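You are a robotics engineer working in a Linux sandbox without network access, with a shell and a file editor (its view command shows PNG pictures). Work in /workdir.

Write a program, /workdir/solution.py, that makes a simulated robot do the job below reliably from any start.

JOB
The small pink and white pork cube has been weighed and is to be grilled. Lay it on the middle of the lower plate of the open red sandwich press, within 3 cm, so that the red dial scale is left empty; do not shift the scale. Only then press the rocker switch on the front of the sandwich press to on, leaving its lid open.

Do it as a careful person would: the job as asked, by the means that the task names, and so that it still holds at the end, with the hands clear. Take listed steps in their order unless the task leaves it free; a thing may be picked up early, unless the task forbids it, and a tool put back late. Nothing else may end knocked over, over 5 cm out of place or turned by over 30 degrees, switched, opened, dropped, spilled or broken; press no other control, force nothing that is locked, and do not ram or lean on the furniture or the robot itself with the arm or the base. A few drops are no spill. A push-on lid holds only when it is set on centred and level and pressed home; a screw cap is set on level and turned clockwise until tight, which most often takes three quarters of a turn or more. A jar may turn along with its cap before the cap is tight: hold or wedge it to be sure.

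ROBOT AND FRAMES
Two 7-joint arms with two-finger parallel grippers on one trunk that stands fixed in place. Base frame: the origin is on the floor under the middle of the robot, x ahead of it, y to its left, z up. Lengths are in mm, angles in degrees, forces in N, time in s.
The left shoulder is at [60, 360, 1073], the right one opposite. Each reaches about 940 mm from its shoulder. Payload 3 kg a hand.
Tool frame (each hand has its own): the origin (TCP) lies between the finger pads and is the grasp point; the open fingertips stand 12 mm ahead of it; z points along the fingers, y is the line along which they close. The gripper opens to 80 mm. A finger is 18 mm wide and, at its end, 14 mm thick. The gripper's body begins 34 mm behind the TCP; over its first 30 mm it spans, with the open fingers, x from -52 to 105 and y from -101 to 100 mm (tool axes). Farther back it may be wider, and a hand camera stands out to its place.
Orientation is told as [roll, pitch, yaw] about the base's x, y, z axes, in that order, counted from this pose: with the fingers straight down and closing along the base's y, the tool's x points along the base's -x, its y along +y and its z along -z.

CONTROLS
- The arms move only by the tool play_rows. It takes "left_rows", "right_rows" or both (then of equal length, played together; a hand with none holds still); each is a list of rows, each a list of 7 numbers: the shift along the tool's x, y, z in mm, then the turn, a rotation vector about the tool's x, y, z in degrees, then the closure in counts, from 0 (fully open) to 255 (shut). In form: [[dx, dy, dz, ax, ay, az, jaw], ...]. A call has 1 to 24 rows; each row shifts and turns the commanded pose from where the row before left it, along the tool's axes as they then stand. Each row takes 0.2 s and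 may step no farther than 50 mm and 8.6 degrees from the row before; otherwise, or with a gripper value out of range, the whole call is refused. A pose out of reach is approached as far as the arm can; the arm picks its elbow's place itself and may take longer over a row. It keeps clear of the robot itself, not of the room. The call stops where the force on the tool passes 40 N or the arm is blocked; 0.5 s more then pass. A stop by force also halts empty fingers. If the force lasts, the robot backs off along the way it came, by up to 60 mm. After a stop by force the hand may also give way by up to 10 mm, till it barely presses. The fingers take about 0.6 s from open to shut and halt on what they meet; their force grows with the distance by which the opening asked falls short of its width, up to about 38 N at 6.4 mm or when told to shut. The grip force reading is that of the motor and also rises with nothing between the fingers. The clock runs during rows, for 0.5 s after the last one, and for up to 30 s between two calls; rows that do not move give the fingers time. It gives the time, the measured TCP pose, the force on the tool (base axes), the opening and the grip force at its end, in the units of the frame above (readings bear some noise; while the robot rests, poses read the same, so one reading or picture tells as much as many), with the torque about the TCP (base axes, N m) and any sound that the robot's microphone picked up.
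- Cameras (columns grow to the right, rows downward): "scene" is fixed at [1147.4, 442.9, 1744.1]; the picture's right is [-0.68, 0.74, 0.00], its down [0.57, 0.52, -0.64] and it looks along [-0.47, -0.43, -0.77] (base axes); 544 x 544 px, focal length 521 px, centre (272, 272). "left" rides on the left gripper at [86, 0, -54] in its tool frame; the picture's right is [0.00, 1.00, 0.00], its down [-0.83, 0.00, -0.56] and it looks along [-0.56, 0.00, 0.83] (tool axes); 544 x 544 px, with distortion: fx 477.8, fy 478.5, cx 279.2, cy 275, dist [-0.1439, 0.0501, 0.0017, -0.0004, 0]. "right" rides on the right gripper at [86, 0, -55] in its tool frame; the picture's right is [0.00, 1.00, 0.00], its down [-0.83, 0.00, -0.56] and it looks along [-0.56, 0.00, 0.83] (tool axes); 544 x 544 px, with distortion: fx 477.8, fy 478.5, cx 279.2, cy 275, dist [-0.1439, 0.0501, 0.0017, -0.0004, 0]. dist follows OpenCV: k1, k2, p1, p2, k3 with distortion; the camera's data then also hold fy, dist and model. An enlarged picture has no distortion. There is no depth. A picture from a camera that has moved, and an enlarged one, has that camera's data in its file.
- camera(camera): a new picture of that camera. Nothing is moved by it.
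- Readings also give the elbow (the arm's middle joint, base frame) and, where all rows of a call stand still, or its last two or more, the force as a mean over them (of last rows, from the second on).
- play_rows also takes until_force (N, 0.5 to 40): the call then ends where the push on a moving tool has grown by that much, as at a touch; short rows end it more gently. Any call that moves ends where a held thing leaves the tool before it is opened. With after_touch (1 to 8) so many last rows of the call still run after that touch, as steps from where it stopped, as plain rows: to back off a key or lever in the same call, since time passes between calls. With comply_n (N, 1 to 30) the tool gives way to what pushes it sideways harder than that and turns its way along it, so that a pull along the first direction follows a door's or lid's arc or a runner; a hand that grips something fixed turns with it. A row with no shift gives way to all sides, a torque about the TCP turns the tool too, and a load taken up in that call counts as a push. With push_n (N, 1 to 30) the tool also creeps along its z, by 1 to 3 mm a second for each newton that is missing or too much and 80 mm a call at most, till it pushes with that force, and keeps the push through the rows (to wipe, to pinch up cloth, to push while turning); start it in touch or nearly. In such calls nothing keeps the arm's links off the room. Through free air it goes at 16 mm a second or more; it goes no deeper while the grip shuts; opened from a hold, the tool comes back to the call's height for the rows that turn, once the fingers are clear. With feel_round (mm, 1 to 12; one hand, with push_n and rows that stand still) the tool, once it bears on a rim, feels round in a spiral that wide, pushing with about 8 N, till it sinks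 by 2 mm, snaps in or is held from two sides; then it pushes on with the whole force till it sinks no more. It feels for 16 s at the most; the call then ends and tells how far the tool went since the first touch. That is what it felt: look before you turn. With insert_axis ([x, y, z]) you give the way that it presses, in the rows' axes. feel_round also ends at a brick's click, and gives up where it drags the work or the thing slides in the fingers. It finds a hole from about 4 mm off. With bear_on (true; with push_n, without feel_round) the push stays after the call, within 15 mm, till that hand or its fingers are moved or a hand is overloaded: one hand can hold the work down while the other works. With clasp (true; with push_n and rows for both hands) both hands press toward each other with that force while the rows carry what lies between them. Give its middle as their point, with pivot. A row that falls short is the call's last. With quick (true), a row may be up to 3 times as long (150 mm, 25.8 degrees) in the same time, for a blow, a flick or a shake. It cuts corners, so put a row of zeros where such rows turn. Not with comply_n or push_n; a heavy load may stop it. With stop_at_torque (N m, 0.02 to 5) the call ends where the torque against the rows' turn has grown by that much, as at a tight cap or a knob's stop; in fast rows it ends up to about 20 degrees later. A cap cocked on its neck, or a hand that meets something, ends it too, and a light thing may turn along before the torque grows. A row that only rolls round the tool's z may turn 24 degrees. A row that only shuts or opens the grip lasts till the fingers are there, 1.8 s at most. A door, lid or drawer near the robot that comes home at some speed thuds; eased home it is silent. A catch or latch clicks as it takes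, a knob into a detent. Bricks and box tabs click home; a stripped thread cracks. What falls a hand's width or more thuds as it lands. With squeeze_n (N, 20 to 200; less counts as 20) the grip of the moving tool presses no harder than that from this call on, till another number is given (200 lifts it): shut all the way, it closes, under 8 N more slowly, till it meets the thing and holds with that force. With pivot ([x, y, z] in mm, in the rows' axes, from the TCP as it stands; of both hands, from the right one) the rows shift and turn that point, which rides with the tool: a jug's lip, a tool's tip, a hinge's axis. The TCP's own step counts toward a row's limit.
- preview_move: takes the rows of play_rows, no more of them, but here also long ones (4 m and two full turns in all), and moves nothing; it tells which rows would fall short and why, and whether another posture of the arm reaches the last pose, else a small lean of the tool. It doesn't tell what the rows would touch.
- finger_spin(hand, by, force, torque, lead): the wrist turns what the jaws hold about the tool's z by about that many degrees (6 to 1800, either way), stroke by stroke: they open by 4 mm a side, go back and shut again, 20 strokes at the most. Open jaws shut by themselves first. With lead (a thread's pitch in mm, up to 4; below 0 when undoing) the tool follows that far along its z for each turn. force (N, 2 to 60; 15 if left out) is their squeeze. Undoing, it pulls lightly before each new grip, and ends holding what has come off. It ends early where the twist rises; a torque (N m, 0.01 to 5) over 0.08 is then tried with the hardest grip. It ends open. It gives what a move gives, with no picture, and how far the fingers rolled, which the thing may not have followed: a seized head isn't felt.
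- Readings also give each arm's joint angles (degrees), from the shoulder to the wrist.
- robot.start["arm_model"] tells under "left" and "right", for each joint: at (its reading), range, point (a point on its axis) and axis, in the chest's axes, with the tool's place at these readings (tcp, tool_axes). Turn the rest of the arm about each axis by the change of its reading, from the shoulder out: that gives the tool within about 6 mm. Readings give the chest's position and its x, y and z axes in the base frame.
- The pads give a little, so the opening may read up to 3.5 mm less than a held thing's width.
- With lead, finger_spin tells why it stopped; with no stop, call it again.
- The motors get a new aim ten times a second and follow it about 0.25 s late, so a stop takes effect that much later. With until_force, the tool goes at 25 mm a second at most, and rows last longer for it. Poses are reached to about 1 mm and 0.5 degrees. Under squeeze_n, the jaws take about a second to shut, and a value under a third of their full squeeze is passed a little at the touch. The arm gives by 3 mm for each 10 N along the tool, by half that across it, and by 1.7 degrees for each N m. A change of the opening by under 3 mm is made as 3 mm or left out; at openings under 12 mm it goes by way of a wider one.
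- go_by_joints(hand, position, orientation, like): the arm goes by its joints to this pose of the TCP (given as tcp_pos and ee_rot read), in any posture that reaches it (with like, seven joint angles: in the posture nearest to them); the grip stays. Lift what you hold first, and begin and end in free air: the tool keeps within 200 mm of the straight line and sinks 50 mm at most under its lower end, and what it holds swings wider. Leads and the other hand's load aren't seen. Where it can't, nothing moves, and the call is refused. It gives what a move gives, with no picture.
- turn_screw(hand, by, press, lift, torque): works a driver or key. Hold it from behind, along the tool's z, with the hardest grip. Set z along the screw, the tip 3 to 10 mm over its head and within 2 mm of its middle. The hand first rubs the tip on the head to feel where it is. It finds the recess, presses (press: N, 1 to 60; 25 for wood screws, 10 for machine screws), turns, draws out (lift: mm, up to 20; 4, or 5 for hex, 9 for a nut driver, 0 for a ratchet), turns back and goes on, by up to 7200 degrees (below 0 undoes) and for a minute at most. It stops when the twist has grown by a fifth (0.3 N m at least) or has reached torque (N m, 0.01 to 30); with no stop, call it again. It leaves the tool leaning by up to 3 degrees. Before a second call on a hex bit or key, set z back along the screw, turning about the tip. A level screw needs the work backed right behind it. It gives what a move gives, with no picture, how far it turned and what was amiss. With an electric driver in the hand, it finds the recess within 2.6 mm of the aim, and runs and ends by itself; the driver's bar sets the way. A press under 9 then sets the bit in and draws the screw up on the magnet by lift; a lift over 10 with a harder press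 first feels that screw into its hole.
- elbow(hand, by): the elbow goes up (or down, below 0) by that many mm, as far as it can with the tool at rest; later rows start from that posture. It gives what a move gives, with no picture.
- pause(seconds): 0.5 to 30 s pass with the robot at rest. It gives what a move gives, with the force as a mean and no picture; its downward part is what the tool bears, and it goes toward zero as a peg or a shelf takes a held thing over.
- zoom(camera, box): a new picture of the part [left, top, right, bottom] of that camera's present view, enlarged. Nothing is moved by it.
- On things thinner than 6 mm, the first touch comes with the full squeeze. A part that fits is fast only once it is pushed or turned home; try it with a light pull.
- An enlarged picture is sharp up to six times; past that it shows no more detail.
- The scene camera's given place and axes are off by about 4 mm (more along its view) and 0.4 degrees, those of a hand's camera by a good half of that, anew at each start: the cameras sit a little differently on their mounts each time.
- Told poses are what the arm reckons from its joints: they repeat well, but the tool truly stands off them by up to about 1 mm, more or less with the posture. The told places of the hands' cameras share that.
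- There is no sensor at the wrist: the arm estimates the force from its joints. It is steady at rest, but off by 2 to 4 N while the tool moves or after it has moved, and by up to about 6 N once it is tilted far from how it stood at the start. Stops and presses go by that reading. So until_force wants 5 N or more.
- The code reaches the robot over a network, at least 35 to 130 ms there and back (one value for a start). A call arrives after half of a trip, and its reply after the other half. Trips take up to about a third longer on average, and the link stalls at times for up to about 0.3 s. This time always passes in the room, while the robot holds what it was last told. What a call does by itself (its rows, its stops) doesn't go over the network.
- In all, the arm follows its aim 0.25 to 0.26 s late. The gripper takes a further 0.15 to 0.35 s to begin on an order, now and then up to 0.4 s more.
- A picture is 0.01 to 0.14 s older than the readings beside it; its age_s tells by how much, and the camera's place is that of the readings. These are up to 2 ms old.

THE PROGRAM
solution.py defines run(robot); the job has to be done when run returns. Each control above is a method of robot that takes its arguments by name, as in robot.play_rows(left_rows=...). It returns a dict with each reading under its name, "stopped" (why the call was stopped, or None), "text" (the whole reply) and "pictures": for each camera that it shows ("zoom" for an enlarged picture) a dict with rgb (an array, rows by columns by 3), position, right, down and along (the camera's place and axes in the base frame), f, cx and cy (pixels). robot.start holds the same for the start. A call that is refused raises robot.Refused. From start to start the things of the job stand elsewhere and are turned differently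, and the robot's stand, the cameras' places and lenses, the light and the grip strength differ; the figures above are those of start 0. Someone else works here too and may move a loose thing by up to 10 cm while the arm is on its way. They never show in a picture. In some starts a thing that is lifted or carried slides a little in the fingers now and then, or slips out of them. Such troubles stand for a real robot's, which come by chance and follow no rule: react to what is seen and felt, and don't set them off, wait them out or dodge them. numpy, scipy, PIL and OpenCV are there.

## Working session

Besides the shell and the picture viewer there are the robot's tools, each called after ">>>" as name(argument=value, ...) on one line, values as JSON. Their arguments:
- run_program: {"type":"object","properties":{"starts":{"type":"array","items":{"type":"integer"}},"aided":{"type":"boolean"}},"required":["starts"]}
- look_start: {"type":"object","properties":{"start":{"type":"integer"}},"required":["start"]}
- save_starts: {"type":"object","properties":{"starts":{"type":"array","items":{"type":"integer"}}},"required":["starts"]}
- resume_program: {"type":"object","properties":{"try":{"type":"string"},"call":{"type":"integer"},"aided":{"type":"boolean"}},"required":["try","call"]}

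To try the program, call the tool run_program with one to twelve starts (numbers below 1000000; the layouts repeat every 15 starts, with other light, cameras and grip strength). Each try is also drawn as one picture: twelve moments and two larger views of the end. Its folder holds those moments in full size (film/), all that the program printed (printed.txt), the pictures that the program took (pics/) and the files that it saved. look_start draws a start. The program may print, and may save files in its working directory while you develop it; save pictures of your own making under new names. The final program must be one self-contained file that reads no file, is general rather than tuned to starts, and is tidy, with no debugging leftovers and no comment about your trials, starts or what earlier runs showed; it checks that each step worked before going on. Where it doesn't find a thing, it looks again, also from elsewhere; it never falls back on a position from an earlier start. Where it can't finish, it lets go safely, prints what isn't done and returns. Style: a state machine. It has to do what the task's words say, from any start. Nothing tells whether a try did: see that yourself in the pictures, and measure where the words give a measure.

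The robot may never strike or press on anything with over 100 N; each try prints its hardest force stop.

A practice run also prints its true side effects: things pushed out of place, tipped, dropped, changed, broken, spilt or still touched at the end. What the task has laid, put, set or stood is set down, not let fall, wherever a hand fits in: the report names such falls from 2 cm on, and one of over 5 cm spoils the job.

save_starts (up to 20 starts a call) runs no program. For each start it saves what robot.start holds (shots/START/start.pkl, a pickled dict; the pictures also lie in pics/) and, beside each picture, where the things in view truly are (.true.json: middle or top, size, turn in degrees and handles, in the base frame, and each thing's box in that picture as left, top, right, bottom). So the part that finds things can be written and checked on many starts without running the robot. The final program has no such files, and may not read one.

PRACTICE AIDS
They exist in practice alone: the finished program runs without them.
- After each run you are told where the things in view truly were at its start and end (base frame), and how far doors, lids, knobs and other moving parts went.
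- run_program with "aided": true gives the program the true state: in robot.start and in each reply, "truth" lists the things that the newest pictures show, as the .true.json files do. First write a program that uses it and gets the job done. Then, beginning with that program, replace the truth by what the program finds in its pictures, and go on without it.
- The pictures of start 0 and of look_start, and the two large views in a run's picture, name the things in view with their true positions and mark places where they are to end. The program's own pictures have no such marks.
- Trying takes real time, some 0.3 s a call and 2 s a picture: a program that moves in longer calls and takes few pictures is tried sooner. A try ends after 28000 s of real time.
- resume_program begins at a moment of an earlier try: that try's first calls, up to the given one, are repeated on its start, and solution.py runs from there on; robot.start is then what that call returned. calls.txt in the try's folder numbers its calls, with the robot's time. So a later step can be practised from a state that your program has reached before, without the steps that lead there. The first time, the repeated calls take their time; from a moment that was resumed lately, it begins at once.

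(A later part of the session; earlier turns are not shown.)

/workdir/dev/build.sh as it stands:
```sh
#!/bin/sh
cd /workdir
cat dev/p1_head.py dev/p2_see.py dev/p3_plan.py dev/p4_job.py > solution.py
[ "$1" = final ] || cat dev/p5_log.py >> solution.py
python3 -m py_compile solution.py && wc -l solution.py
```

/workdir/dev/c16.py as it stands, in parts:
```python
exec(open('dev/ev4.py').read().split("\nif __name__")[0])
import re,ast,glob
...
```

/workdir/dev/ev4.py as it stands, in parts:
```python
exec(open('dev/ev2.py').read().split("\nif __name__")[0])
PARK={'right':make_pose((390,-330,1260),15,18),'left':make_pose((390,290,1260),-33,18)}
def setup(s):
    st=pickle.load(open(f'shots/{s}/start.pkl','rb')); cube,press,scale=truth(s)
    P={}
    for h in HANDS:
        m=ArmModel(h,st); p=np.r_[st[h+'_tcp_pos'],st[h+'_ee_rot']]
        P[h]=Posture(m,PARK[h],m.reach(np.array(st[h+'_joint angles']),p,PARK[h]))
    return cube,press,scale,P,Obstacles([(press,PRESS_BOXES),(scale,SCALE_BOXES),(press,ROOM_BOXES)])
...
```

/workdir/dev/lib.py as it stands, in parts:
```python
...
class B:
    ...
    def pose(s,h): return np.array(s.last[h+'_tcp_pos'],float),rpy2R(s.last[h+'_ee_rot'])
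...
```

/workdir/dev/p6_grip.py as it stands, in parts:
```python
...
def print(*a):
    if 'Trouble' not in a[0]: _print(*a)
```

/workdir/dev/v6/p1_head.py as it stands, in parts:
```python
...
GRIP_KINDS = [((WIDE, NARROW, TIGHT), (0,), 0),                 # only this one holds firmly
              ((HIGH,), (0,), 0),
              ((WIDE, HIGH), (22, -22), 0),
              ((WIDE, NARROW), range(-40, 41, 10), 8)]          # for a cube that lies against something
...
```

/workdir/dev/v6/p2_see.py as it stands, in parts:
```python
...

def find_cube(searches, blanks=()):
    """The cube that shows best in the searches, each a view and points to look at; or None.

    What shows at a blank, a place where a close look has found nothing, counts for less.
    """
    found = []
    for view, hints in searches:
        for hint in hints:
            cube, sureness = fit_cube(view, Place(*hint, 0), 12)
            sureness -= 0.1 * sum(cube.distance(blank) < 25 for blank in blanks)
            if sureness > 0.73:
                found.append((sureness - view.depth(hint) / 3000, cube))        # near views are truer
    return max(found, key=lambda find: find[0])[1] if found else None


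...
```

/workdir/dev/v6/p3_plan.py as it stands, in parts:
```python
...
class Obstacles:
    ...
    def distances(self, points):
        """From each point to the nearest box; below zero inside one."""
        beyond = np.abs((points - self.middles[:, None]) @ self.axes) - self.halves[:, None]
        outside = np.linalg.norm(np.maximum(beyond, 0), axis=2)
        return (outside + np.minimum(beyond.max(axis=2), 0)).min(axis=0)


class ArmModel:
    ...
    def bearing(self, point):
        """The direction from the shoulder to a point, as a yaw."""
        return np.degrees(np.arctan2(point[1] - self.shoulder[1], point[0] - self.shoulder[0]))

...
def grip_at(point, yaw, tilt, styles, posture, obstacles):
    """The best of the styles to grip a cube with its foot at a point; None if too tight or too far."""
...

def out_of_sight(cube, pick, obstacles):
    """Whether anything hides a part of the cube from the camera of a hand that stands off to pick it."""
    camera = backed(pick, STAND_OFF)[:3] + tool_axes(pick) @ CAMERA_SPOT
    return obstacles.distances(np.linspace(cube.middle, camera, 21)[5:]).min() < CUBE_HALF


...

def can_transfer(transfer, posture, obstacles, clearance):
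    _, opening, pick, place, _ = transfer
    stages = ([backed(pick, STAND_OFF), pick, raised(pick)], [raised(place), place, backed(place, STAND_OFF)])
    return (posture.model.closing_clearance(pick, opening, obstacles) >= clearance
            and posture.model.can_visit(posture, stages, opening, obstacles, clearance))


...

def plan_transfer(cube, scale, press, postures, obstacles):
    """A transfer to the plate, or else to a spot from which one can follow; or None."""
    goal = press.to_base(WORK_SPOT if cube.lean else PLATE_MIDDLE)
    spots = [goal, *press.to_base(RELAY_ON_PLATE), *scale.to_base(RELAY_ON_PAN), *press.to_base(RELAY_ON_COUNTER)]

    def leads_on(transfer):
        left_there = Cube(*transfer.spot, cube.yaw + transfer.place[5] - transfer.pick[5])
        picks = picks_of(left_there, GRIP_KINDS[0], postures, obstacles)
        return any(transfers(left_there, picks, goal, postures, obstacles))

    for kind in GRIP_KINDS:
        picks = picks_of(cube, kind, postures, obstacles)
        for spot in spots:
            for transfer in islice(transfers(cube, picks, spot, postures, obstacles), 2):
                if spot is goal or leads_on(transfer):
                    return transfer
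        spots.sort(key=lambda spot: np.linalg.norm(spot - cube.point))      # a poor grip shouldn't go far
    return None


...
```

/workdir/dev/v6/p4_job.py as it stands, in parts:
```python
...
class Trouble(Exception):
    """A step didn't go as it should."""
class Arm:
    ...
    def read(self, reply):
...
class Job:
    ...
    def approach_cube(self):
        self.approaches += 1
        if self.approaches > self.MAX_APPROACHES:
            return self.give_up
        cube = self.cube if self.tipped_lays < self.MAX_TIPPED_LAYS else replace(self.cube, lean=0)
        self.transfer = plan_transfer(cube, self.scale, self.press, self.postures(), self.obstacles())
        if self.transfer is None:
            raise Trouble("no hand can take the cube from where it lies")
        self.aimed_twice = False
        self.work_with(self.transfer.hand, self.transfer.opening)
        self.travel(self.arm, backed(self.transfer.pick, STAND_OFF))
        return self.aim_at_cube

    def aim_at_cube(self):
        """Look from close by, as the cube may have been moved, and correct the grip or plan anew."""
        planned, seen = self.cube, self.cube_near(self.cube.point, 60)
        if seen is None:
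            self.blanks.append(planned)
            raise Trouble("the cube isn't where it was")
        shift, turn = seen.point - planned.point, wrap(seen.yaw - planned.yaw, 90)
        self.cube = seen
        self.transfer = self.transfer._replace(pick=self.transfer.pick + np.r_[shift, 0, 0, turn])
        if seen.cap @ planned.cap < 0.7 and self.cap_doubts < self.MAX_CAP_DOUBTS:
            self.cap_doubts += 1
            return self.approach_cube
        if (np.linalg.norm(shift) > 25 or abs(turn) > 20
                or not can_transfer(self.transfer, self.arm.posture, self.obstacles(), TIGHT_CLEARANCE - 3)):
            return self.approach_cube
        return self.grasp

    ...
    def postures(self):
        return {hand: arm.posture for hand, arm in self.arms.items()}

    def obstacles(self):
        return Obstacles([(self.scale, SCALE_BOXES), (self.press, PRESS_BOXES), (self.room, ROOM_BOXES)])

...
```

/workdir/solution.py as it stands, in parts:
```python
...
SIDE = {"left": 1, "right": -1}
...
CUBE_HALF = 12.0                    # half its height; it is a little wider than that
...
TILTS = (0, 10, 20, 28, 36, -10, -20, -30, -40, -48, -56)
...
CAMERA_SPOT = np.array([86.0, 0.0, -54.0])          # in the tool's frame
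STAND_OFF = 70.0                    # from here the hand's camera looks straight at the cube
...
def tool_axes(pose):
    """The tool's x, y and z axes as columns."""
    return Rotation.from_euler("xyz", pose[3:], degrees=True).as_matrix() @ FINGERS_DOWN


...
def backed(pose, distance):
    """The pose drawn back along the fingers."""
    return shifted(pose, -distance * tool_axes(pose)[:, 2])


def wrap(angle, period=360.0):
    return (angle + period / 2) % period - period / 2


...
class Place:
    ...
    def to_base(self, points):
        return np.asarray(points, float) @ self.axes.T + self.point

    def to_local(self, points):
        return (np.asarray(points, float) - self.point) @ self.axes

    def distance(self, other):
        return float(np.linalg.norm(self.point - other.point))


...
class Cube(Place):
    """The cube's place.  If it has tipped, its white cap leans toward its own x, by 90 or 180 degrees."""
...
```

View /workdir/dev/ends29.jpg

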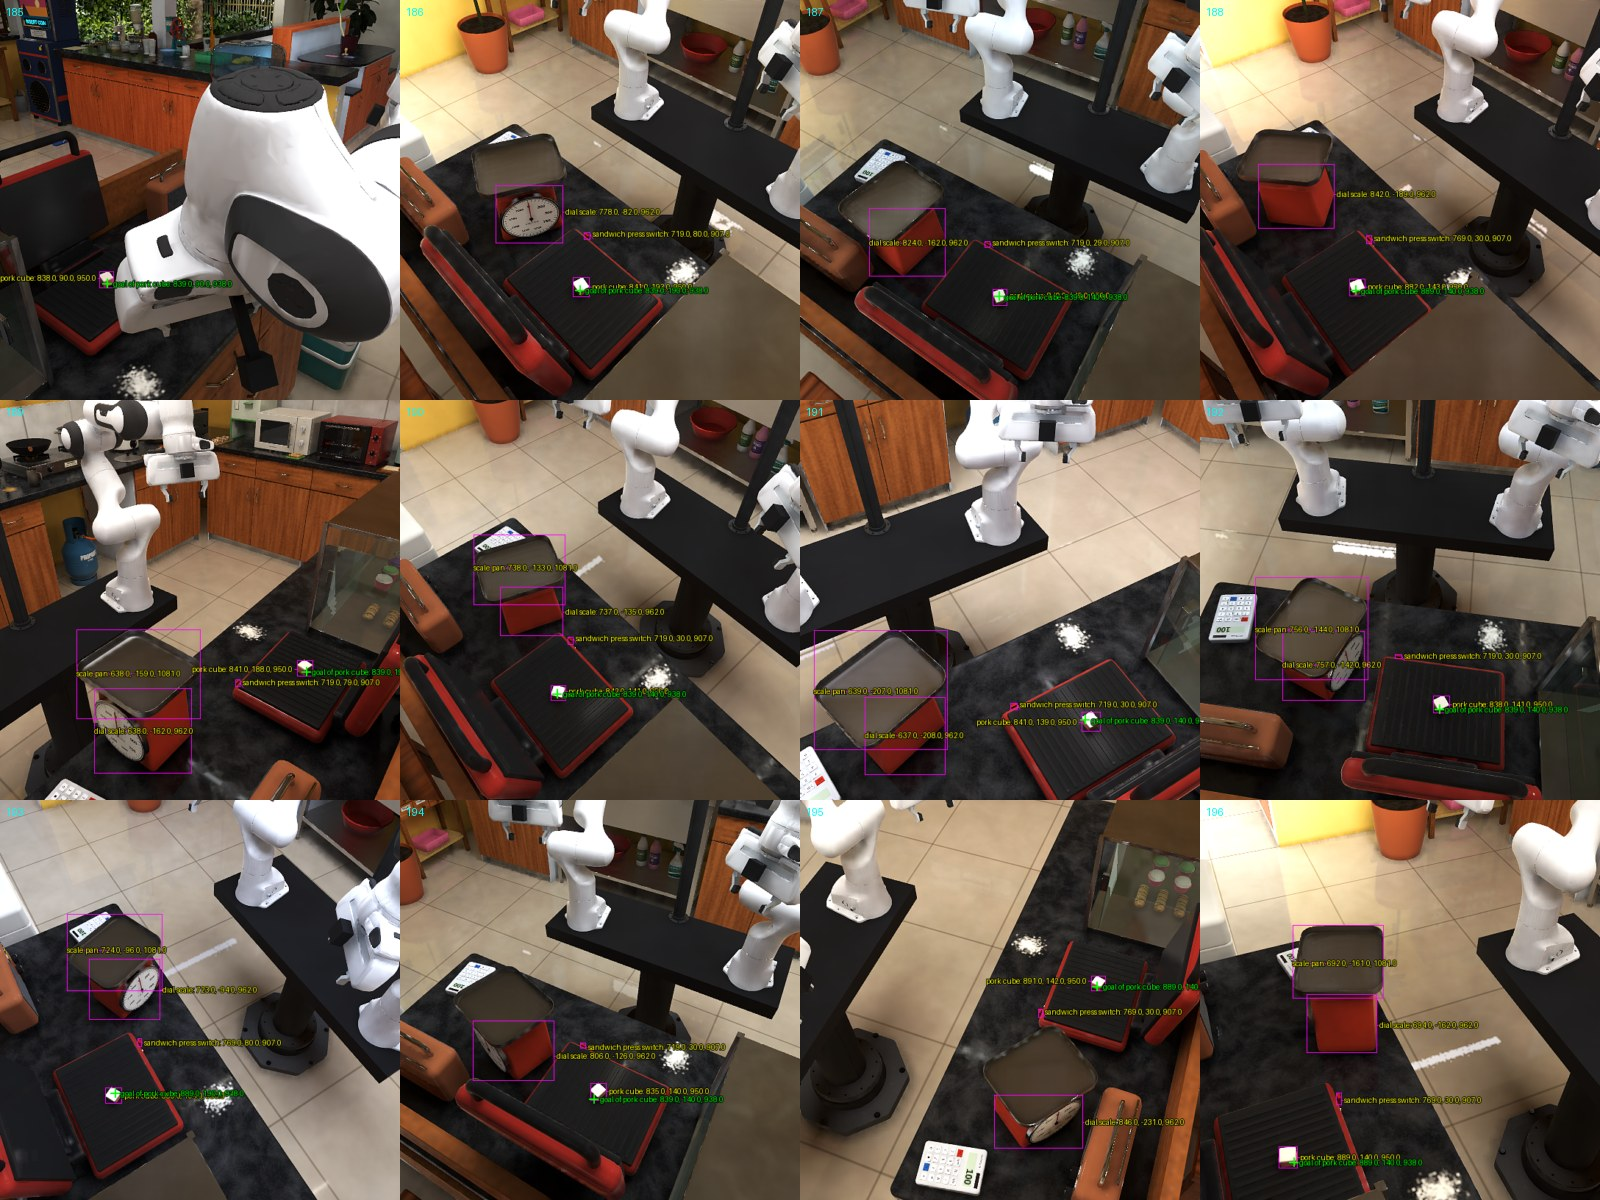

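View /workdir/dev/v.jpg

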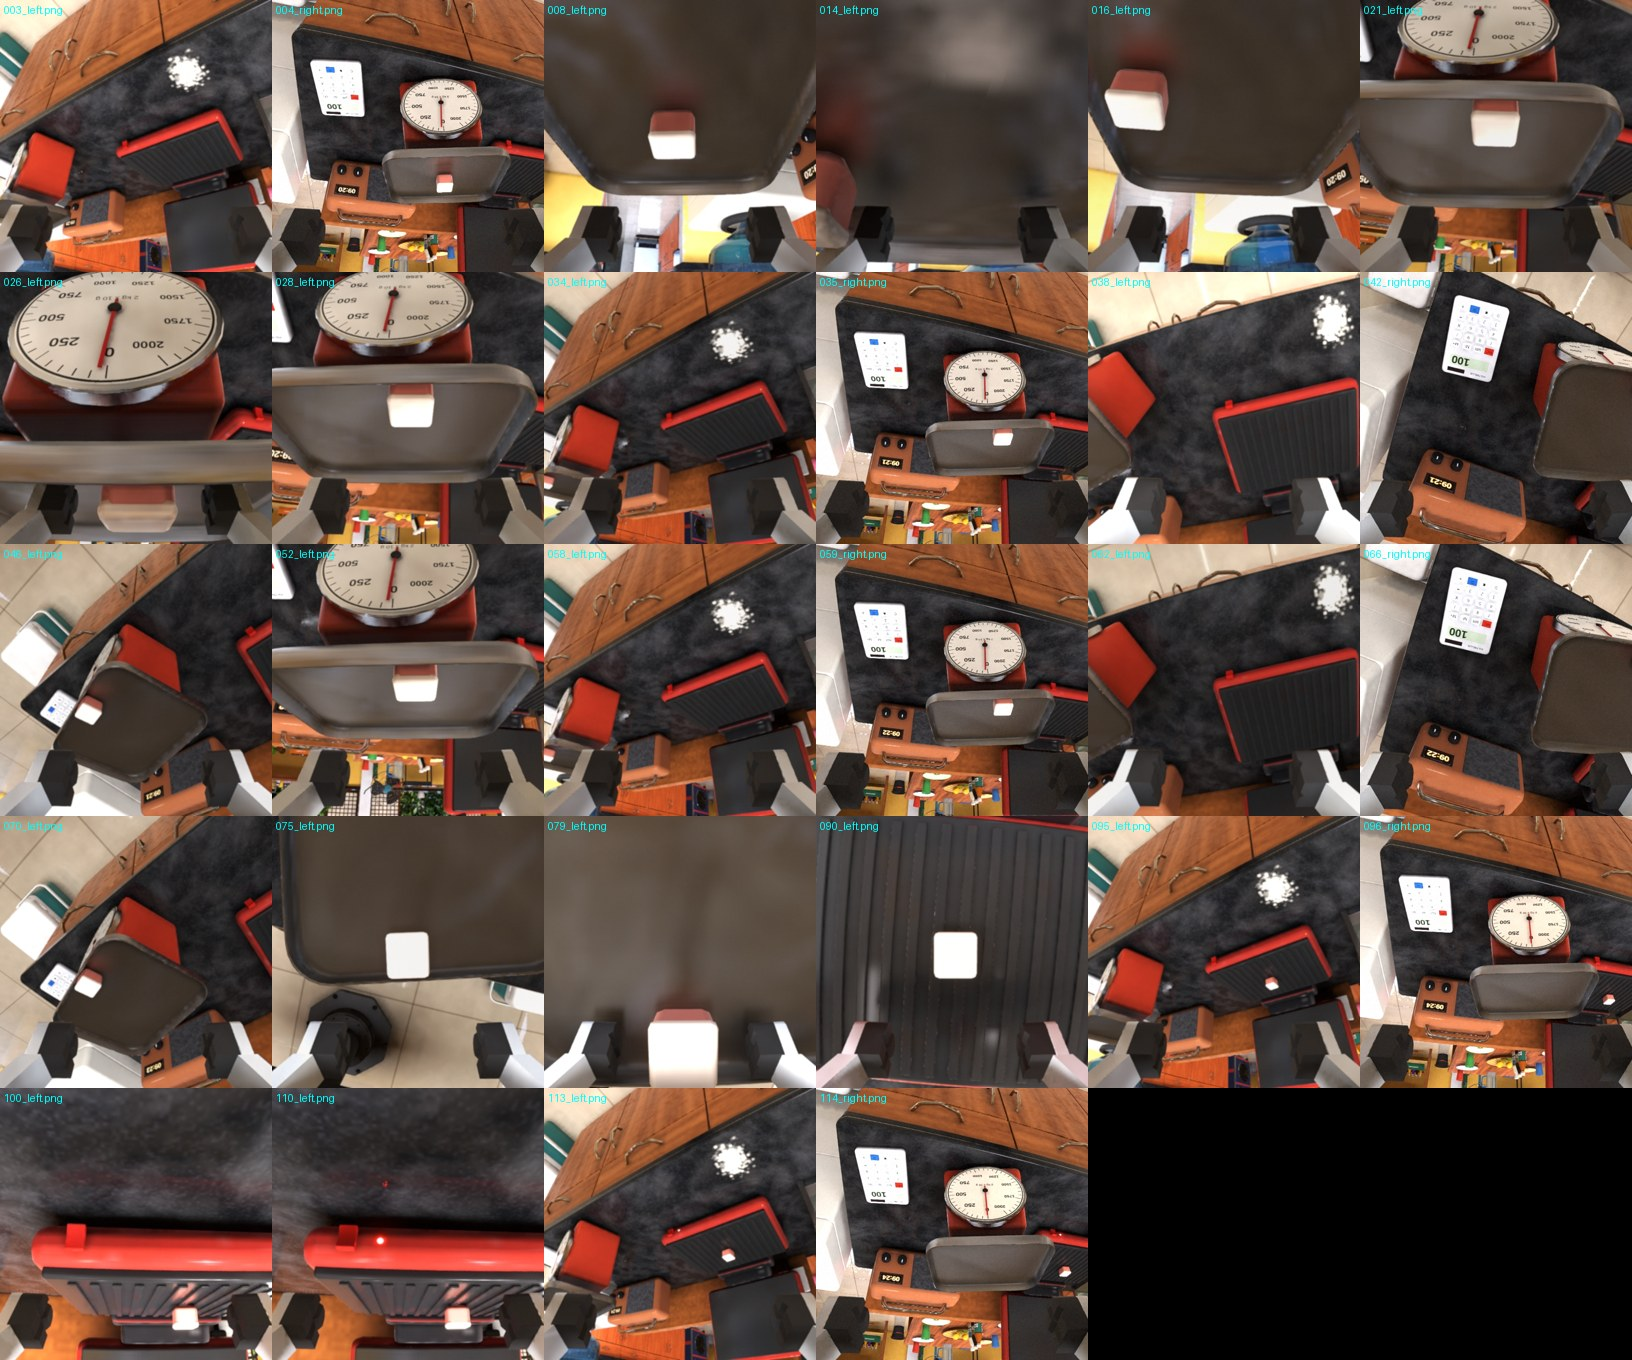

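```bash
cd /workdir && python3 - <<'EOF'
p='dev/p2_see.py'; s=open(p).read()
s=s.replace("sureness -= 0.1 * sum(cube.distance(blank) < 25 for blank in blanks)","sureness -= 0.1 * len(blanks_at(cube, blanks))")
s=s.replace('''def find_cube(searches, blanks=()):''','''Blank = namedtuple("Blank", "place camera")     # a close look that found nothing: where, and from where


def blanks_at(place, blanks):
    return [blank for blank in blanks if place.distance(blank.place) < 25]


def find_cube(searches, blanks=()):''')
s=s.replace('''    What shows at a blank, a place where a close look has found nothing, counts for less.
''','''    What shows where a close look has drawn a blank counts for less.
''')
open(p,'w').write(s)

p='dev/p3_plan.py'; s=open(p).read()
old=s[s.index('def out_of_sight'):s.index('def can_transfer')]
new='''def camera_for(pick):
    """Where the camera is while the hand stands off from a pick."""
    return backed(pick, STAND_OFF)[:3] + tool_axes(pick) @ CAMERA_SPOT


def out_of_sight(cube, camera, obstacles):
    """Whether anything, be it only the pan's rim, hides a part of the cube from a camera."""
    toward = (camera - cube.point) / np.linalg.norm(camera - cube.point)
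    near_foot = cube.point + (*(16 * toward[:2]), 3)
    return (obstacles.distances(np.linspace(cube.middle, camera, 21)[5:]).min() < CUBE_HALF
            or obstacles.distances(np.linspace(near_foot, camera, 61)).min() < 0)


def picks_of(cube, kind, postures, obstacles, blanks=()):
    """The grips of a kind with which the cube can be taken, by hand and tilt.

    Left out are those from which a close look at it has drawn a blank.
    """
    styles, skews, shift = kind
    picks = defaultdict(list)
    for (hand, posture), tilt, skew, quarter in product(postures.items(), TILTS, skews, range(0, 360, 90)):
        middle = posture.model.bearing(cube.point) - 45 * SIDE[hand]        # of the wrist's range
        yaw = middle + wrap(cube.yaw + quarter + skew - middle)
        point = replace(cube, yaw=yaw).to_base((-np.sign(tilt) * shift, 0, 0))      # the way the hand leans
        grip = grip_at(point, yaw, tilt, styles, posture, obstacles)
        if grip is None:
            continue
        camera = camera_for(grip.pose)
        if all(np.linalg.norm(camera - blank.camera) > 60 for blank in blanks_at(cube, blanks)):
            cost = grip.cost + abs(yaw - posture.pose[5]) / 20 + 500 * out_of_sight(cube, camera, obstacles)
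            picks[hand, tilt].append(grip._replace(cost=cost))
    return picks


'''
s=s.replace(old,new)
s=s.replace("def plan_transfer(cube, scale, press, postures, obstacles):","def plan_transfer(cube, scale, press, postures, obstacles, blanks=()):")
s=s.replace('''        picks = picks_of(cube, kind, postures, obstacles)
        for spot''','''        picks = picks_of(cube, kind, postures, obstacles, blanks)
        for spot''')
open(p,'w').write(s)

p='dev/p4_job.py'; s=open(p).read()
s=s.replace("self.blanks.append(planned)","self.blanks.append(Blank(planned, camera_for(self.transfer.pick)))")
s=s.replace('''raise Trouble("the cube isn't where it was")''','''raise Trouble("the cube isn't seen where it was")''')
s=s.replace("plan_transfer(cube, self.scale, self.press, self.postures(), self.obstacles())","plan_transfer(cube, self.scale, self.press, self.postures(), self.obstacles(), self.blanks)")
open(p,'w').write(s)
EOF
sh dev/build.sh final; awk 'length>115' solution.py; diff dev/final_v6.py solution.py | grep -c '^[<>]'
cat > dev/ev12.py <<'EOF'
exec(open('dev/ev4.py').read().split("\nif __name__")[0])
np.set_printoptions(suppress=True,precision=0,linewidth=200)
rng=np.random.default_rng(int(sys.argv[1]))
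def short(T,press,cube,obs): return T and f"{T.hand[0]}{T.opening} h{T.pick[2]-cube.z:.0f} t{-T.pick[4]:.0f} Y{T.pick[5]:.0f} s{wrap(T.pick[5]-cube.yaw,90):.0f} {press.to_local(T.place[:3])[:2]}{' HID' if out_of_sight(cube,camera_for(T.pick),obs) else ''}"
for s in range(int(sys.argv[2]),15,2):
    cube,press,scale,P,obs=setup(s)
    for k in range(4):
        off=np.zeros(2) if k==0 else np.clip(rng.normal(size=2)*70,(-72,-57),(72,57))
        c=Cube(*scale.to_base([*off,201]),cube.yaw+(0 if k<3 else rng.uniform(-20,20)))
        t0=time.time(); T=plan_transfer(c,scale,press,P,obs); t1=time.time()
        U=T and plan_transfer(c,scale,press,P,obs,[Blank(c,camera_for(T.pick))])
        print(f"{s} {off} {t1-t0:.0f}s {short(T,press,c,obs)} || {time.time()-t1:.0f}s {short(U,press,c,obs)}".replace('.',''),flush=True)
EOF
(timeout 560 python3 dev/ev12.py 2 0 > dev/o0.txt 2>&1 & timeout 560 python3 dev/ev12.py 3 1 > dev/o1.txt 2>&1; wait); cat dev/o0.txt dev/o1.txt
```

```text
1153 solution.py
50
0 [0 0] 4s r56 h18 t28 Y-36 s0 [ -70 -108] || 4s r56 h18 t-30 Y144 s0 [ -70 -108]
0 [ 13 -37] 4s r56 h18 t-40 Y144 s0 [ -70 -108] || 12s r52 h28 t28 Y-36 s0 [ -70 -108]
0 [-29 -57] 3s r56 h18 t-30 Y144 s0 [ -70 -108] || 2s r56 h18 t28 Y-36 s0 [ -70 -108]
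0 [72 57] 13s r52 h28 t28 Y42 s0 [ -70 -108] || 11s r52 h28 t-40 Y132 s0 [ -70 -108]
2 [0 0] 1s l56 h18 t-40 Y-170 s0 [0 0] || 3s r56 h18 t20 Y10 s0 [ -70 -108]
2 [54 20] 3s r56 h18 t20 Y100 s0 [ -70 -108] || 3s r56 h18 t-20 Y100 s0 [ -70 -108]
2 [-39  57] 1s l56 h18 t-40 Y-170 s0 [0 0] || 3s r56 h18 t20 Y10 s0 [ -70 -108]
2 [-22 -23] 2s l56 h18 t20 Y-73 s0 [0 0] || 2s l56 h18 t28 Y17 s0 [0 0]
4 [0 0] 1s l56 h18 t-48 Y-196 s0 [0 0] || 11s r56 h18 t20 Y-16 s0 [ -98 -259]
4 [32 -7] 20s r56 h18 t-30 Y164 s0 [ -63 -300] || 2s r56 h18 t28 Y-16 s0 [ -63 -300]
4 [ 38 -43] 19s r56 h18 t36 Y74 s0 [ -63 -300] HID || 53s r56 h18 t-40 Y-106 s-0 [-200  -50]
4 [  9 -57] 63s r56 h18 t20 Y68 s0 [ -98 -259] HID || 68s r56 h18 t-40 Y-112 s0 [-200  -50]
6 [0 0] 2s l56 h18 t-30 Y-206 s0 [0 0] || 3s r56 h18 t36 Y64 s0 [-72 -55]
6 [13 23] 1s l56 h18 t28 Y-26 s0 [0 0] || 1s l56 h18 t-30 Y-206 s0 [0 0]
6 [ 29 -57] 2s r56 h18 t20 Y64 s-0 [ -62 -274] || 3s l52 h28 t20 Y-26 s0 [ -89 -227]
6 [55 57] 3s l38 h18 t-40 Y72 s-0 [0 0] || 9s r38 h18 t36 Y72 s-0 [-72 -55] HID
8 [0 0] 4s r56 h18 t28 Y43 s0 [ -70 -108] || 3s r56 h18 t-40 Y133 s0 [ -70 -108]
8 [-72 -57] 19s r52 h28 t-30 Y133 s0 [ -70 -108] || 12s r52 h28 t-56 Y133 s0 [ -70 -108]
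8 [59  9] 1s r56 h18 t-48 Y133 s0 [ -70 -108] || 10s r52 h28 t28 Y43 s0 [ -70 -108]
8 [72 51] 5s None || 0s None
10 [0 0] 1s l56 h18 t-30 Y-199 s0 [0 0] || 4s r56 h18 t28 Y71 s0 [-72 -55]
10 [ 20 -12] 1s l56 h18 t-40 Y-199 s-0 [0 0] || 4s r56 h18 t28 Y71 s0 [-72 -55]
10 [ 61 -57] 3s r52 h27 t10 Y-19 s0 [ -68 -316] || 3s r52 h27 t10 Y71 s0 [ -68 -316]
10 [-30  17] 1s l56 h18 t20 Y-14 s0 [0 0] || 1s l56 h18 t-20 Y-194 s0 [0 0]
12 [0 0] 1s l56 h18 t-40 Y-199 s0 [0 0] || 3s r56 h18 t20 Y-19 s0 [-72 -55]
12 [-54 -57] 2s r38 h18 t28 Y71 s0 [-72 -55] || 26s r38 h18 t-48 Y-109 s-0 [-200  -50]
12 [-39  57] 12s r56 h18 t-48 Y-109 s0 [-72 -55] || 2s r56 h18 t28 Y71 s0 [-72 -55] HID
12 [-16  57] 2s r56 h18 t28 Y55 s0 [-72 -55] HID || 5s r52 h27 t10 Y-35 s0 [ -50 -327]
14 [0 0] 1s l56 h18 t-40 Y-198 s-0 [0 0] || 2s r56 h18 t28 Y-18 s0 [-72 -55]
14 [72 57] 3s r52 h28 t20 Y72 s0 [ -50 -213] || 3s r52 h28 t-20 Y162 s-0 [ -50 -213]
14 [-72  11] 17s r56 h18 t-40 Y-108 s0 [-72 -55] || 2s r56 h18 t36 Y72 s0 [-72 -55] HID
14 [72  6] 3s r52 h28 t28 Y1 s0 [ -50 -213] || 2s r52 h28 t-30 Y181 s0 [ -50 -213]
1 [0 0] 2s l56 h18 t28 Y-21 s0 [0 0] || 2s l56 h18 t-30 Y-201 s0 [0 0]
1 [ 72 -57] 3s r52 h27 t10 Y-21 s0 [-153 -270] || 4s r52 h27 t10 Y69 s0 [-153 -270]
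1 [ 29 -40] 2s l56 h18 t-30 Y-201 s-0 [0 0] || 4s r56 h16 t-0 Y-21 s0 [-197 -301]
1 [-32 -15] 1s l56 h18 t-30 Y-202 s0 [0 0] || 3s r56 h16 t-0 Y-22 s0 [-197 -301]
3 [0 0] 12s r56 h18 t28 Y2 s0 [-72 -55] || 11s r56 h18 t-30 Y182 s0 [-72 -55]
3 [-16 -57] 2s l56 h18 t-30 Y-178 s0 [0 0] || 1s l56 h18 t28 Y2 s0 [0 0] HID
3 [72 16] 5s r56 h18 t-48 Y92 s0 [ -70 -108] || 10s r56 h18 t28 Y92 s0 [-72 -55] HID
3 [-25 -20] 1s l56 h18 t-40 Y-175 s0 [0 0] || 2s l56 h18 t36 Y5 s0 [ -70 -108]
5 [0 0] 1s l56 h18 t-30 Y-224 s0 [0 0] || 3s r56 h17 t10 Y46 s0 [ -70 -108]
5 [-72 -27] 2s r56 h18 t-40 Y46 s0 [0 0] || 2s r56 h17 t10 Y46 s0 [ -70 -108]
5 [ 34 -17] 1s l56 h18 t-40 Y-224 s-0 [0 0] || 3s r56 h17 t10 Y46 s0 [ -70 -108]
5 [ 67 -14] 2s r56 h17 t-10 Y26 s0 [ -70 -108] || 3s r52 h26 t-0 Y-64 s0 [-129 -345]
7 [0 0] 3s r56 h18 t20 Y-6 s0 [ -70 -108] || 4s r56 h18 t-20 Y174 s0 [ -70 -108]
7 [72 38] 3s r38 h18 t-40 Y174 s0 [ -70 -108] || 3s r52 h28 t36 Y-6 s0 [ -57 -264]
7 [-35 -13] 3s r56 h18 t20 Y-6 s0 [ -70 -108] || 6s r56 h18 t-20 Y174 s0 [ -70 -108]
7 [38 57] 7s r52 h28 t28 Y5 s0 [ -57 -264] || 7s r52 h28 t-30 Y185 s0 [ -57 -264]
9 [0 0] 2s l56 h18 t20 Y0 s0 [0 0] || 2s l56 h18 t20 Y-90 s0 [0 0]
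9 [-17  57] 2s l56 h17 t10 Y-90 s0 [0 0] || 2s l56 h18 t-40 Y90 s0 [0 0]
9 [-62 -20] 2s l56 h17 t10 Y-0 s0 [0 0] || 1s l56 h17 t-10 Y-180 s0 [0 0]
9 [62 41] 4s r52 h26 t-0 Y5 s0 [-156 -319] || 3s r52 h26 t-0 Y95 s0 [-156 -319]
11 [0 0] 1s l56 h18 t20 Y-73 s0 [0 0] || 1s l56 h18 t-30 Y-163 s0 [0 0]
11 [ 47 -57] 3s r56 h17 t10 Y17 s0 [ -70 -108] || 3s r56 h17 t-10 Y197 s0 [ -70 -108]
11 [ 71 -57] 2s r52 h26 t-0 Y17 s0 [-216 -399] || 2s r52 h26 t-0 Y107 s0 [-216 -399]
11 [-72  19] 1s l56 h17 t10 Y-66 s0 [0 0] || 4s r56 h17 t10 Y114 s0 [ -70 -108]
13 [0 0] 1s l56 h18 t28 Y-70 s0 [0 0] || 1s l56 h18 t-30 Y-160 s0 [0 0]
```

```bash
cd /workdir && tail -3 dev/o1.txt; cat > dev/ev13.py <<'EOF'
exec(open('dev/ev4.py').read().split("\nif __name__")[0])
OLD=dict(globals()); exec(open('dev/v6/p3_plan.py').read(),OLD)
np.set_printoptions(suppress=True,precision=0,linewidth=200)
part=int(sys.argv[1]); rng=np.random.default_rng(2+part)
def short(T,press,cube): return T and f"{T.hand[0]}{T.opening} h{T.pick[2]-cube.z:.0f} t{-T.pick[4]:.0f} Y{T.pick[5]:.0f} s{wrap(T.pick[5]-cube.yaw,90):.0f} {press.to_local(T.place[:3])[:2]}"
for s in range(part,15,2):
    cube,press,scale,P,obs=setup(s)
    for k in range(4):
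        off=np.zeros(2) if k==0 else np.clip(rng.normal(size=2)*70,(-72,-57),(72,57))
        c=Cube(*scale.to_base([*off,201]),cube.yaw+(0 if k<3 else rng.uniform(-20,20)))
        if (s,k)==(8,3) or (s==13 and k):
            print(s,k,off,round(c.yaw-cube.yaw),flush=True)
            for name,f in (('old',OLD['plan_transfer']),('new',plan_transfer)):
                t0=time.time(); T=f(c,scale,press,P,obs); print('  ',name,short(T,press,c),f'{time.time()-t0:.0f}s',flush=True)
            if T: t0=time.time(); U=plan_transfer(c,scale,press,P,obs,[Blank(c,camera_for(T.pick))]); print('   second',short(U,press,c),f'{time.time()-t0:.0f}s',flush=True)
EOF
(timeout 560 python3 dev/ev13.py 0 > dev/o0.txt 2>&1 & timeout 560 python3 dev/ev13.py 1 > dev/o1.txt 2>&1; wait); cat dev/o0.txt dev/o1.txt
```

```text
11 [ 71 -57] 2s r52 h26 t-0 Y17 s0 [-216 -399] || 2s r52 h26 t-0 Y107 s0 [-216 -399]
11 [-72  19] 1s l56 h17 t10 Y-66 s0 [0 0] || 4s r56 h17 t10 Y114 s0 [ -70 -108]
13 [0 0] 1s l56 h18 t28 Y-70 s0 [0 0] || 1s l56 h18 t-30 Y-160 s0 [0 0]
8 3 [72. 51.] 6
   old None 7s
   new None 5s
13 1 [-31. -57.] 0
   old l56 h18 t20 Y-70 s0 [0. 0.] 2s
   new l56 h18 t20 Y-70 s0 [0. 0.] 1s
   second r56 h18 t28 Y110 s0 [-112. -299.] 426s
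13 2 [ 2. -4.] 0
   old l56 h18 t28 Y-70 s0 [0. 0.] 1s
   new l56 h18 t28 Y-70 s0 [0. 0.] 1s
   second l56 h18 t-30 Y-160 s0 [0. 0.] 1s
13 3 [72. 52.] -4
   old r52 h26 t-0 Y16 s0 [-197. -330.] 2s
   new r52 h26 t-0 Y16 s0 [-197. -330.] 2s
   second r52 h26 t-0 Y106 s-0 [-197. -330.] 3s
```

```bash
cd /workdir && cat > dev/ev14.py <<'EOF'
exec(open('dev/ev4.py').read().split("\nif __name__")[0])
np.set_printoptions(suppress=True,precision=0,linewidth=200)
cube,press,scale,P,obs=setup(8)
c=Cube(*scale.to_base([72,51,201]),cube.yaw+6); print(c.point,press.to_local(c.point))
for kind in GRIP_KINDS: print({k:[(round(g.pose[5]),round(g.cost)) for g in v] for k,v in picks_of(c,kind,P,obs).items()})
# where on the pan is there no grip at all, in any layout?
for s in range(15):
    cube,press,scale,P,obs=setup(s); none=[]
    G=[(x,y) for x in (-72,-40,0,40,72) for y in (-57,-28,0,28,57) if abs(x)==72 or abs(y)==57]
    for x,y in G:
        c=Cube(*scale.to_base([x,y,201]),cube.yaw)
        if not any(picks_of(c,kind,P,obs) for kind in GRIP_KINDS): none.append((x,y))
    print(s,none,flush=True)
EOF
timeout 570 python3 dev/ev14.py
```

```text
[ 930. -205. 1081.] [  41. -345.  201.]
{}
{}
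{('right', -48): [(161, 75)]}
{}
0 []
1 []
2 []
3 []
4 []
5 []
6 []
7 []
8 []
9 []
10 []
11 []
12 []
13 []
14 []
```

```bash
cd /workdir && sh dev/build.sh final && cp solution.py dev/final_v7.py && mkdir -p dev/v7 && cp dev/p[1-4]_*.py dev/v7/ && diff dev/final_v6.py solution.py; python3 - <<'EOF'
import ast,re
s=open('/workdir/solution.py').read(); t=ast.parse(s); names=set()
for n in ast.walk(t):
    if isinstance(n,(ast.FunctionDef,ast.ClassDef)): names.add(n.name)
    if isinstance(n,ast.Name) and isinstance(n.ctx,ast.Store): names.add(n.id)
    if isinstance(n,ast.Attribute) and isinstance(n.ctx,ast.Store): names.add(n.attr)
    if isinstance(n,ast.alias): names.add(n.asname or n.name)
print('used once:',[n for n in names if len(re.findall(r'\b'+re.escape(n)+r'\b',s))<2])
print([l for l in s.splitlines() if re.search(r'open\(|truth|pickle|DEV|TEST|trial',l)], max(map(len,s.splitlines())))
EOF
```

```text
1153 solution.py
405a406,412
> Blank = namedtuple("Blank", "place camera")     # a close look that found nothing: where, and from where
> 
> 
> def blanks_at(place, blanks):
>     return [blank for blank in blanks if place.distance(blank.place) < 25]
> 
> 
409c416
<     What shows at a blank, a place where a close look has found nothing, counts for less.
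---
>     What shows where a close look has drawn a blank counts for less.
415c422
<             sureness -= 0.1 * sum(cube.distance(blank) < 25 for blank in blanks)
---
>             sureness -= 0.1 * len(blanks_at(cube, blanks))
658,661c665,667
< def out_of_sight(cube, pick, obstacles):
<     """Whether anything hides a part of the cube from the camera of a hand that stands off to pick it."""
<     camera = backed(pick, STAND_OFF)[:3] + tool_axes(pick) @ CAMERA_SPOT
<     return obstacles.distances(np.linspace(cube.middle, camera, 21)[5:]).min() < CUBE_HALF
---
> def camera_for(pick):
>     """Where the camera is while the hand stands off from a pick."""
>     return backed(pick, STAND_OFF)[:3] + tool_axes(pick) @ CAMERA_SPOT
664,665c670,682
< def picks_of(cube, kind, postures, obstacles):
<     """The grips of a kind with which the cube can be taken, by hand and tilt."""
---
> def out_of_sight(cube, camera, obstacles):
>     """Whether anything, be it only the pan's rim, hides a part of the cube from a camera."""
>     toward = (camera - cube.point) / np.linalg.norm(camera - cube.point)
>     near_foot = cube.point + (*(16 * toward[:2]), 3)
>     return (obstacles.distances(np.linspace(cube.middle, camera, 21)[5:]).min() < CUBE_HALF
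>             or obstacles.distances(np.linspace(near_foot, camera, 61)).min() < 0)
> 
> 
> def picks_of(cube, kind, postures, obstacles, blanks=()):
>     """The grips of a kind with which the cube can be taken, by hand and tilt.
> 
>     Left out are those from which a close look at it has drawn a blank.
>     """
673,674c690,694
<         if grip:
<             cost = grip.cost + abs(yaw - posture.pose[5]) / 20 + 500 * out_of_sight(cube, grip.pose, obstacles)
---
>         if grip is None:
>             continue
>         camera = camera_for(grip.pose)
>         if all(np.linalg.norm(camera - blank.camera) > 60 for blank in blanks_at(cube, blanks)):
>             cost = grip.cost + abs(yaw - posture.pose[5]) / 20 + 500 * out_of_sight(cube, camera, obstacles)
720c740
< def plan_transfer(cube, scale, press, postures, obstacles):
---
> def plan_transfer(cube, scale, press, postures, obstacles, blanks=()):
731c751
<         picks = picks_of(cube, kind, postures, obstacles)
---
>         picks = picks_of(cube, kind, postures, obstacles, blanks)
927c947
<         self.transfer = plan_transfer(cube, self.scale, self.press, self.postures(), self.obstacles())
---
>         self.transfer = plan_transfer(cube, self.scale, self.press, self.postures(), self.obstacles(), self.blanks)
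939,940c959,960
<             self.blanks.append(planned)
<             raise Trouble("the cube isn't where it was")
---
>             self.blanks.append(Blank(planned, camera_for(self.transfer.pick)))
>             raise Trouble("the cube isn't seen where it was")
used once: []
[] 115
```

>>> run_program(starts=[191,175], aided=true)

```text
start 191: the program ran to its end; ended at 131 s after 63 calls; force stops 0; side effects: none; picture: runs/030_start191/film.png
truly, at the start (base frame, mm): pork cube middle [639.0, -207.0, 1093.0], turned -163.0 degrees; second sandwich press plate top [839.0, 140.0, 938.0], turned -90.0 degrees; sandwich press switch middle [719.0, 30.0, 908.0], turned to -7.0 degrees (shut -7.0, open 7.0); dial scale middle [637.0, -208.0, 962.0], turned -73.0 degrees; scale pan middle [639.0, -207.0, 1080.0], slid to 0.2 (shut -3.0, open 24.0)
truly, at the end (base frame, mm): pork cube middle [838.0, 139.0, 950.0], turned 165.0 degrees; second sandwich press plate top [839.0, 140.0, 938.0], turned -90.0 degrees; sandwich press switch middle [719.0, 30.0, 907.0], turned to 7.0 degrees (shut -7.0, open 7.0); dial scale middle [637.0, -208.0, 962.0], turned -73.0 degrees; scale pan middle [639.0, -207.0, 1081.0], slid to 0.0 (shut -3.0, open 24.0)
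truly, parts that move: sandwich press switch turns from -7 (shut) to 7 (open) degrees: -7 at the start, -7 to 7 on the way, 7 at the end; scale pan slides from -3 (shut) to 24 (open) mm: 0.2 at the start, 0 to 0.2 on the way, 0 at the end; radio volume knob turns from 0 (shut) to 270 (open) degrees: 0 at the start, 0 to 0 on the way, 0 at the end; radio tuning knob turns from 0 (shut) to 270 (open) degrees: 0 at the start, 0 to 0 on the way, 0 at the end; battery drawer slides from 0 (shut) to 370 (open) mm: 0 at the start, 0 to 0 on the way, 0 at the end; sandwich press plate turns from 0 (shut) to 100 (open) degrees: 100 at the start, 100 to 100 on the way, 100 at the end; game drawer slides from 0 (shut) to 370 (open) mm: 0 at the start, 0 to 0 on the way, 0 at the end; right cake case door slides from 0 (shut) to 240 (open) mm: 0 at the start, 0 to 0 on the way, 0 at the end
Done: the cube lies on the middle of the plate and the press is on.

start 175: the program ran to its end; ended at 87 s after 47 calls; force stops 0; side effects: none; picture: runs/030_start175/film.png
truly, at the start (base frame, mm): pork cube middle [738.0, -133.0, 1093.0], turned -109.0 degrees; second sandwich press plate top [839.0, 140.0, 938.0], turned -90.0 degrees; sandwich press switch middle [719.0, 30.0, 908.0], turned to -7.0 degrees (shut -7.0, open 7.0); dial scale middle [737.0, -135.0, 962.0], turned -19.0 degrees; scale pan middle [738.0, -133.0, 1080.0], slid to 0.2 (shut -3.0, open 24.0); calculator middle [660.0, -420.0, 890.0], turned -80.0 degrees; radio volume knob middle [921.0, -352.0, 936.0], turned to 0.0 degrees (shut 0.0, open 270.0); radio tuning knob middle [921.0, -399.0, 936.0], turned to 0.0 degrees (shut 0.0, open 270.0); radio middle [972.0, -300.0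, 976.0], turned -90.0 degrees
truly, at the end (base frame, mm): pork cube middle [832.0, 140.0, 950.0], turned -106.0 degrees; second sandwich press plate top [840.0, 139.0, 938.0], turned -90.0 degrees; sandwich press switch middle [720.0, 29.0, 907.0], turned to 7.0 degrees (shut -7.0, open 7.0); dial scale middle [737.0, -135.0, 962.0], turned -19.0 degrees; scale pan middle [738.0, -133.0, 1081.0], slid to 0.0 (shut -3.0, open 24.0)
truly, parts that move: sandwich press switch turns from -7 (shut) to 7 (open) degrees: -7 at the start, -7 to 7 on the way, 7 at the end; scale pan slides from -3 (shut) to 24 (open) mm: 0.2 at the start, 0 to 0.4 on the way, 0 at the end; radio volume knob turns from 0 (shut) to 270 (open) degrees: 0 at the start, 0 to 0 on the way, 0 at the end; radio tuning knob turns from 0 (shut) to 270 (open) degrees: 0 at the start, 0 to 0 on the way, 0 at the end; sandwich press plate turns from 0 (shut) to 100 (open) degrees: 100 at the start, 100 to 100 on the way, 100 at the end; game drawer slides from 0 (shut) to 370 (open) mm: 0 at the start, 0 to 0 on the way, 0 at the end; battery drawer slides from 0 (shut) to 370 (open) mm: 0 at the start, 0 to 0 on the way, 0 at the end; right cake case door slides from 0 (shut) to 240 (open) mm: 0 at the start, 0 to 0 on the way, 0 at the end
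Done: the cube lies on the middle of the plate and the press is on.
```

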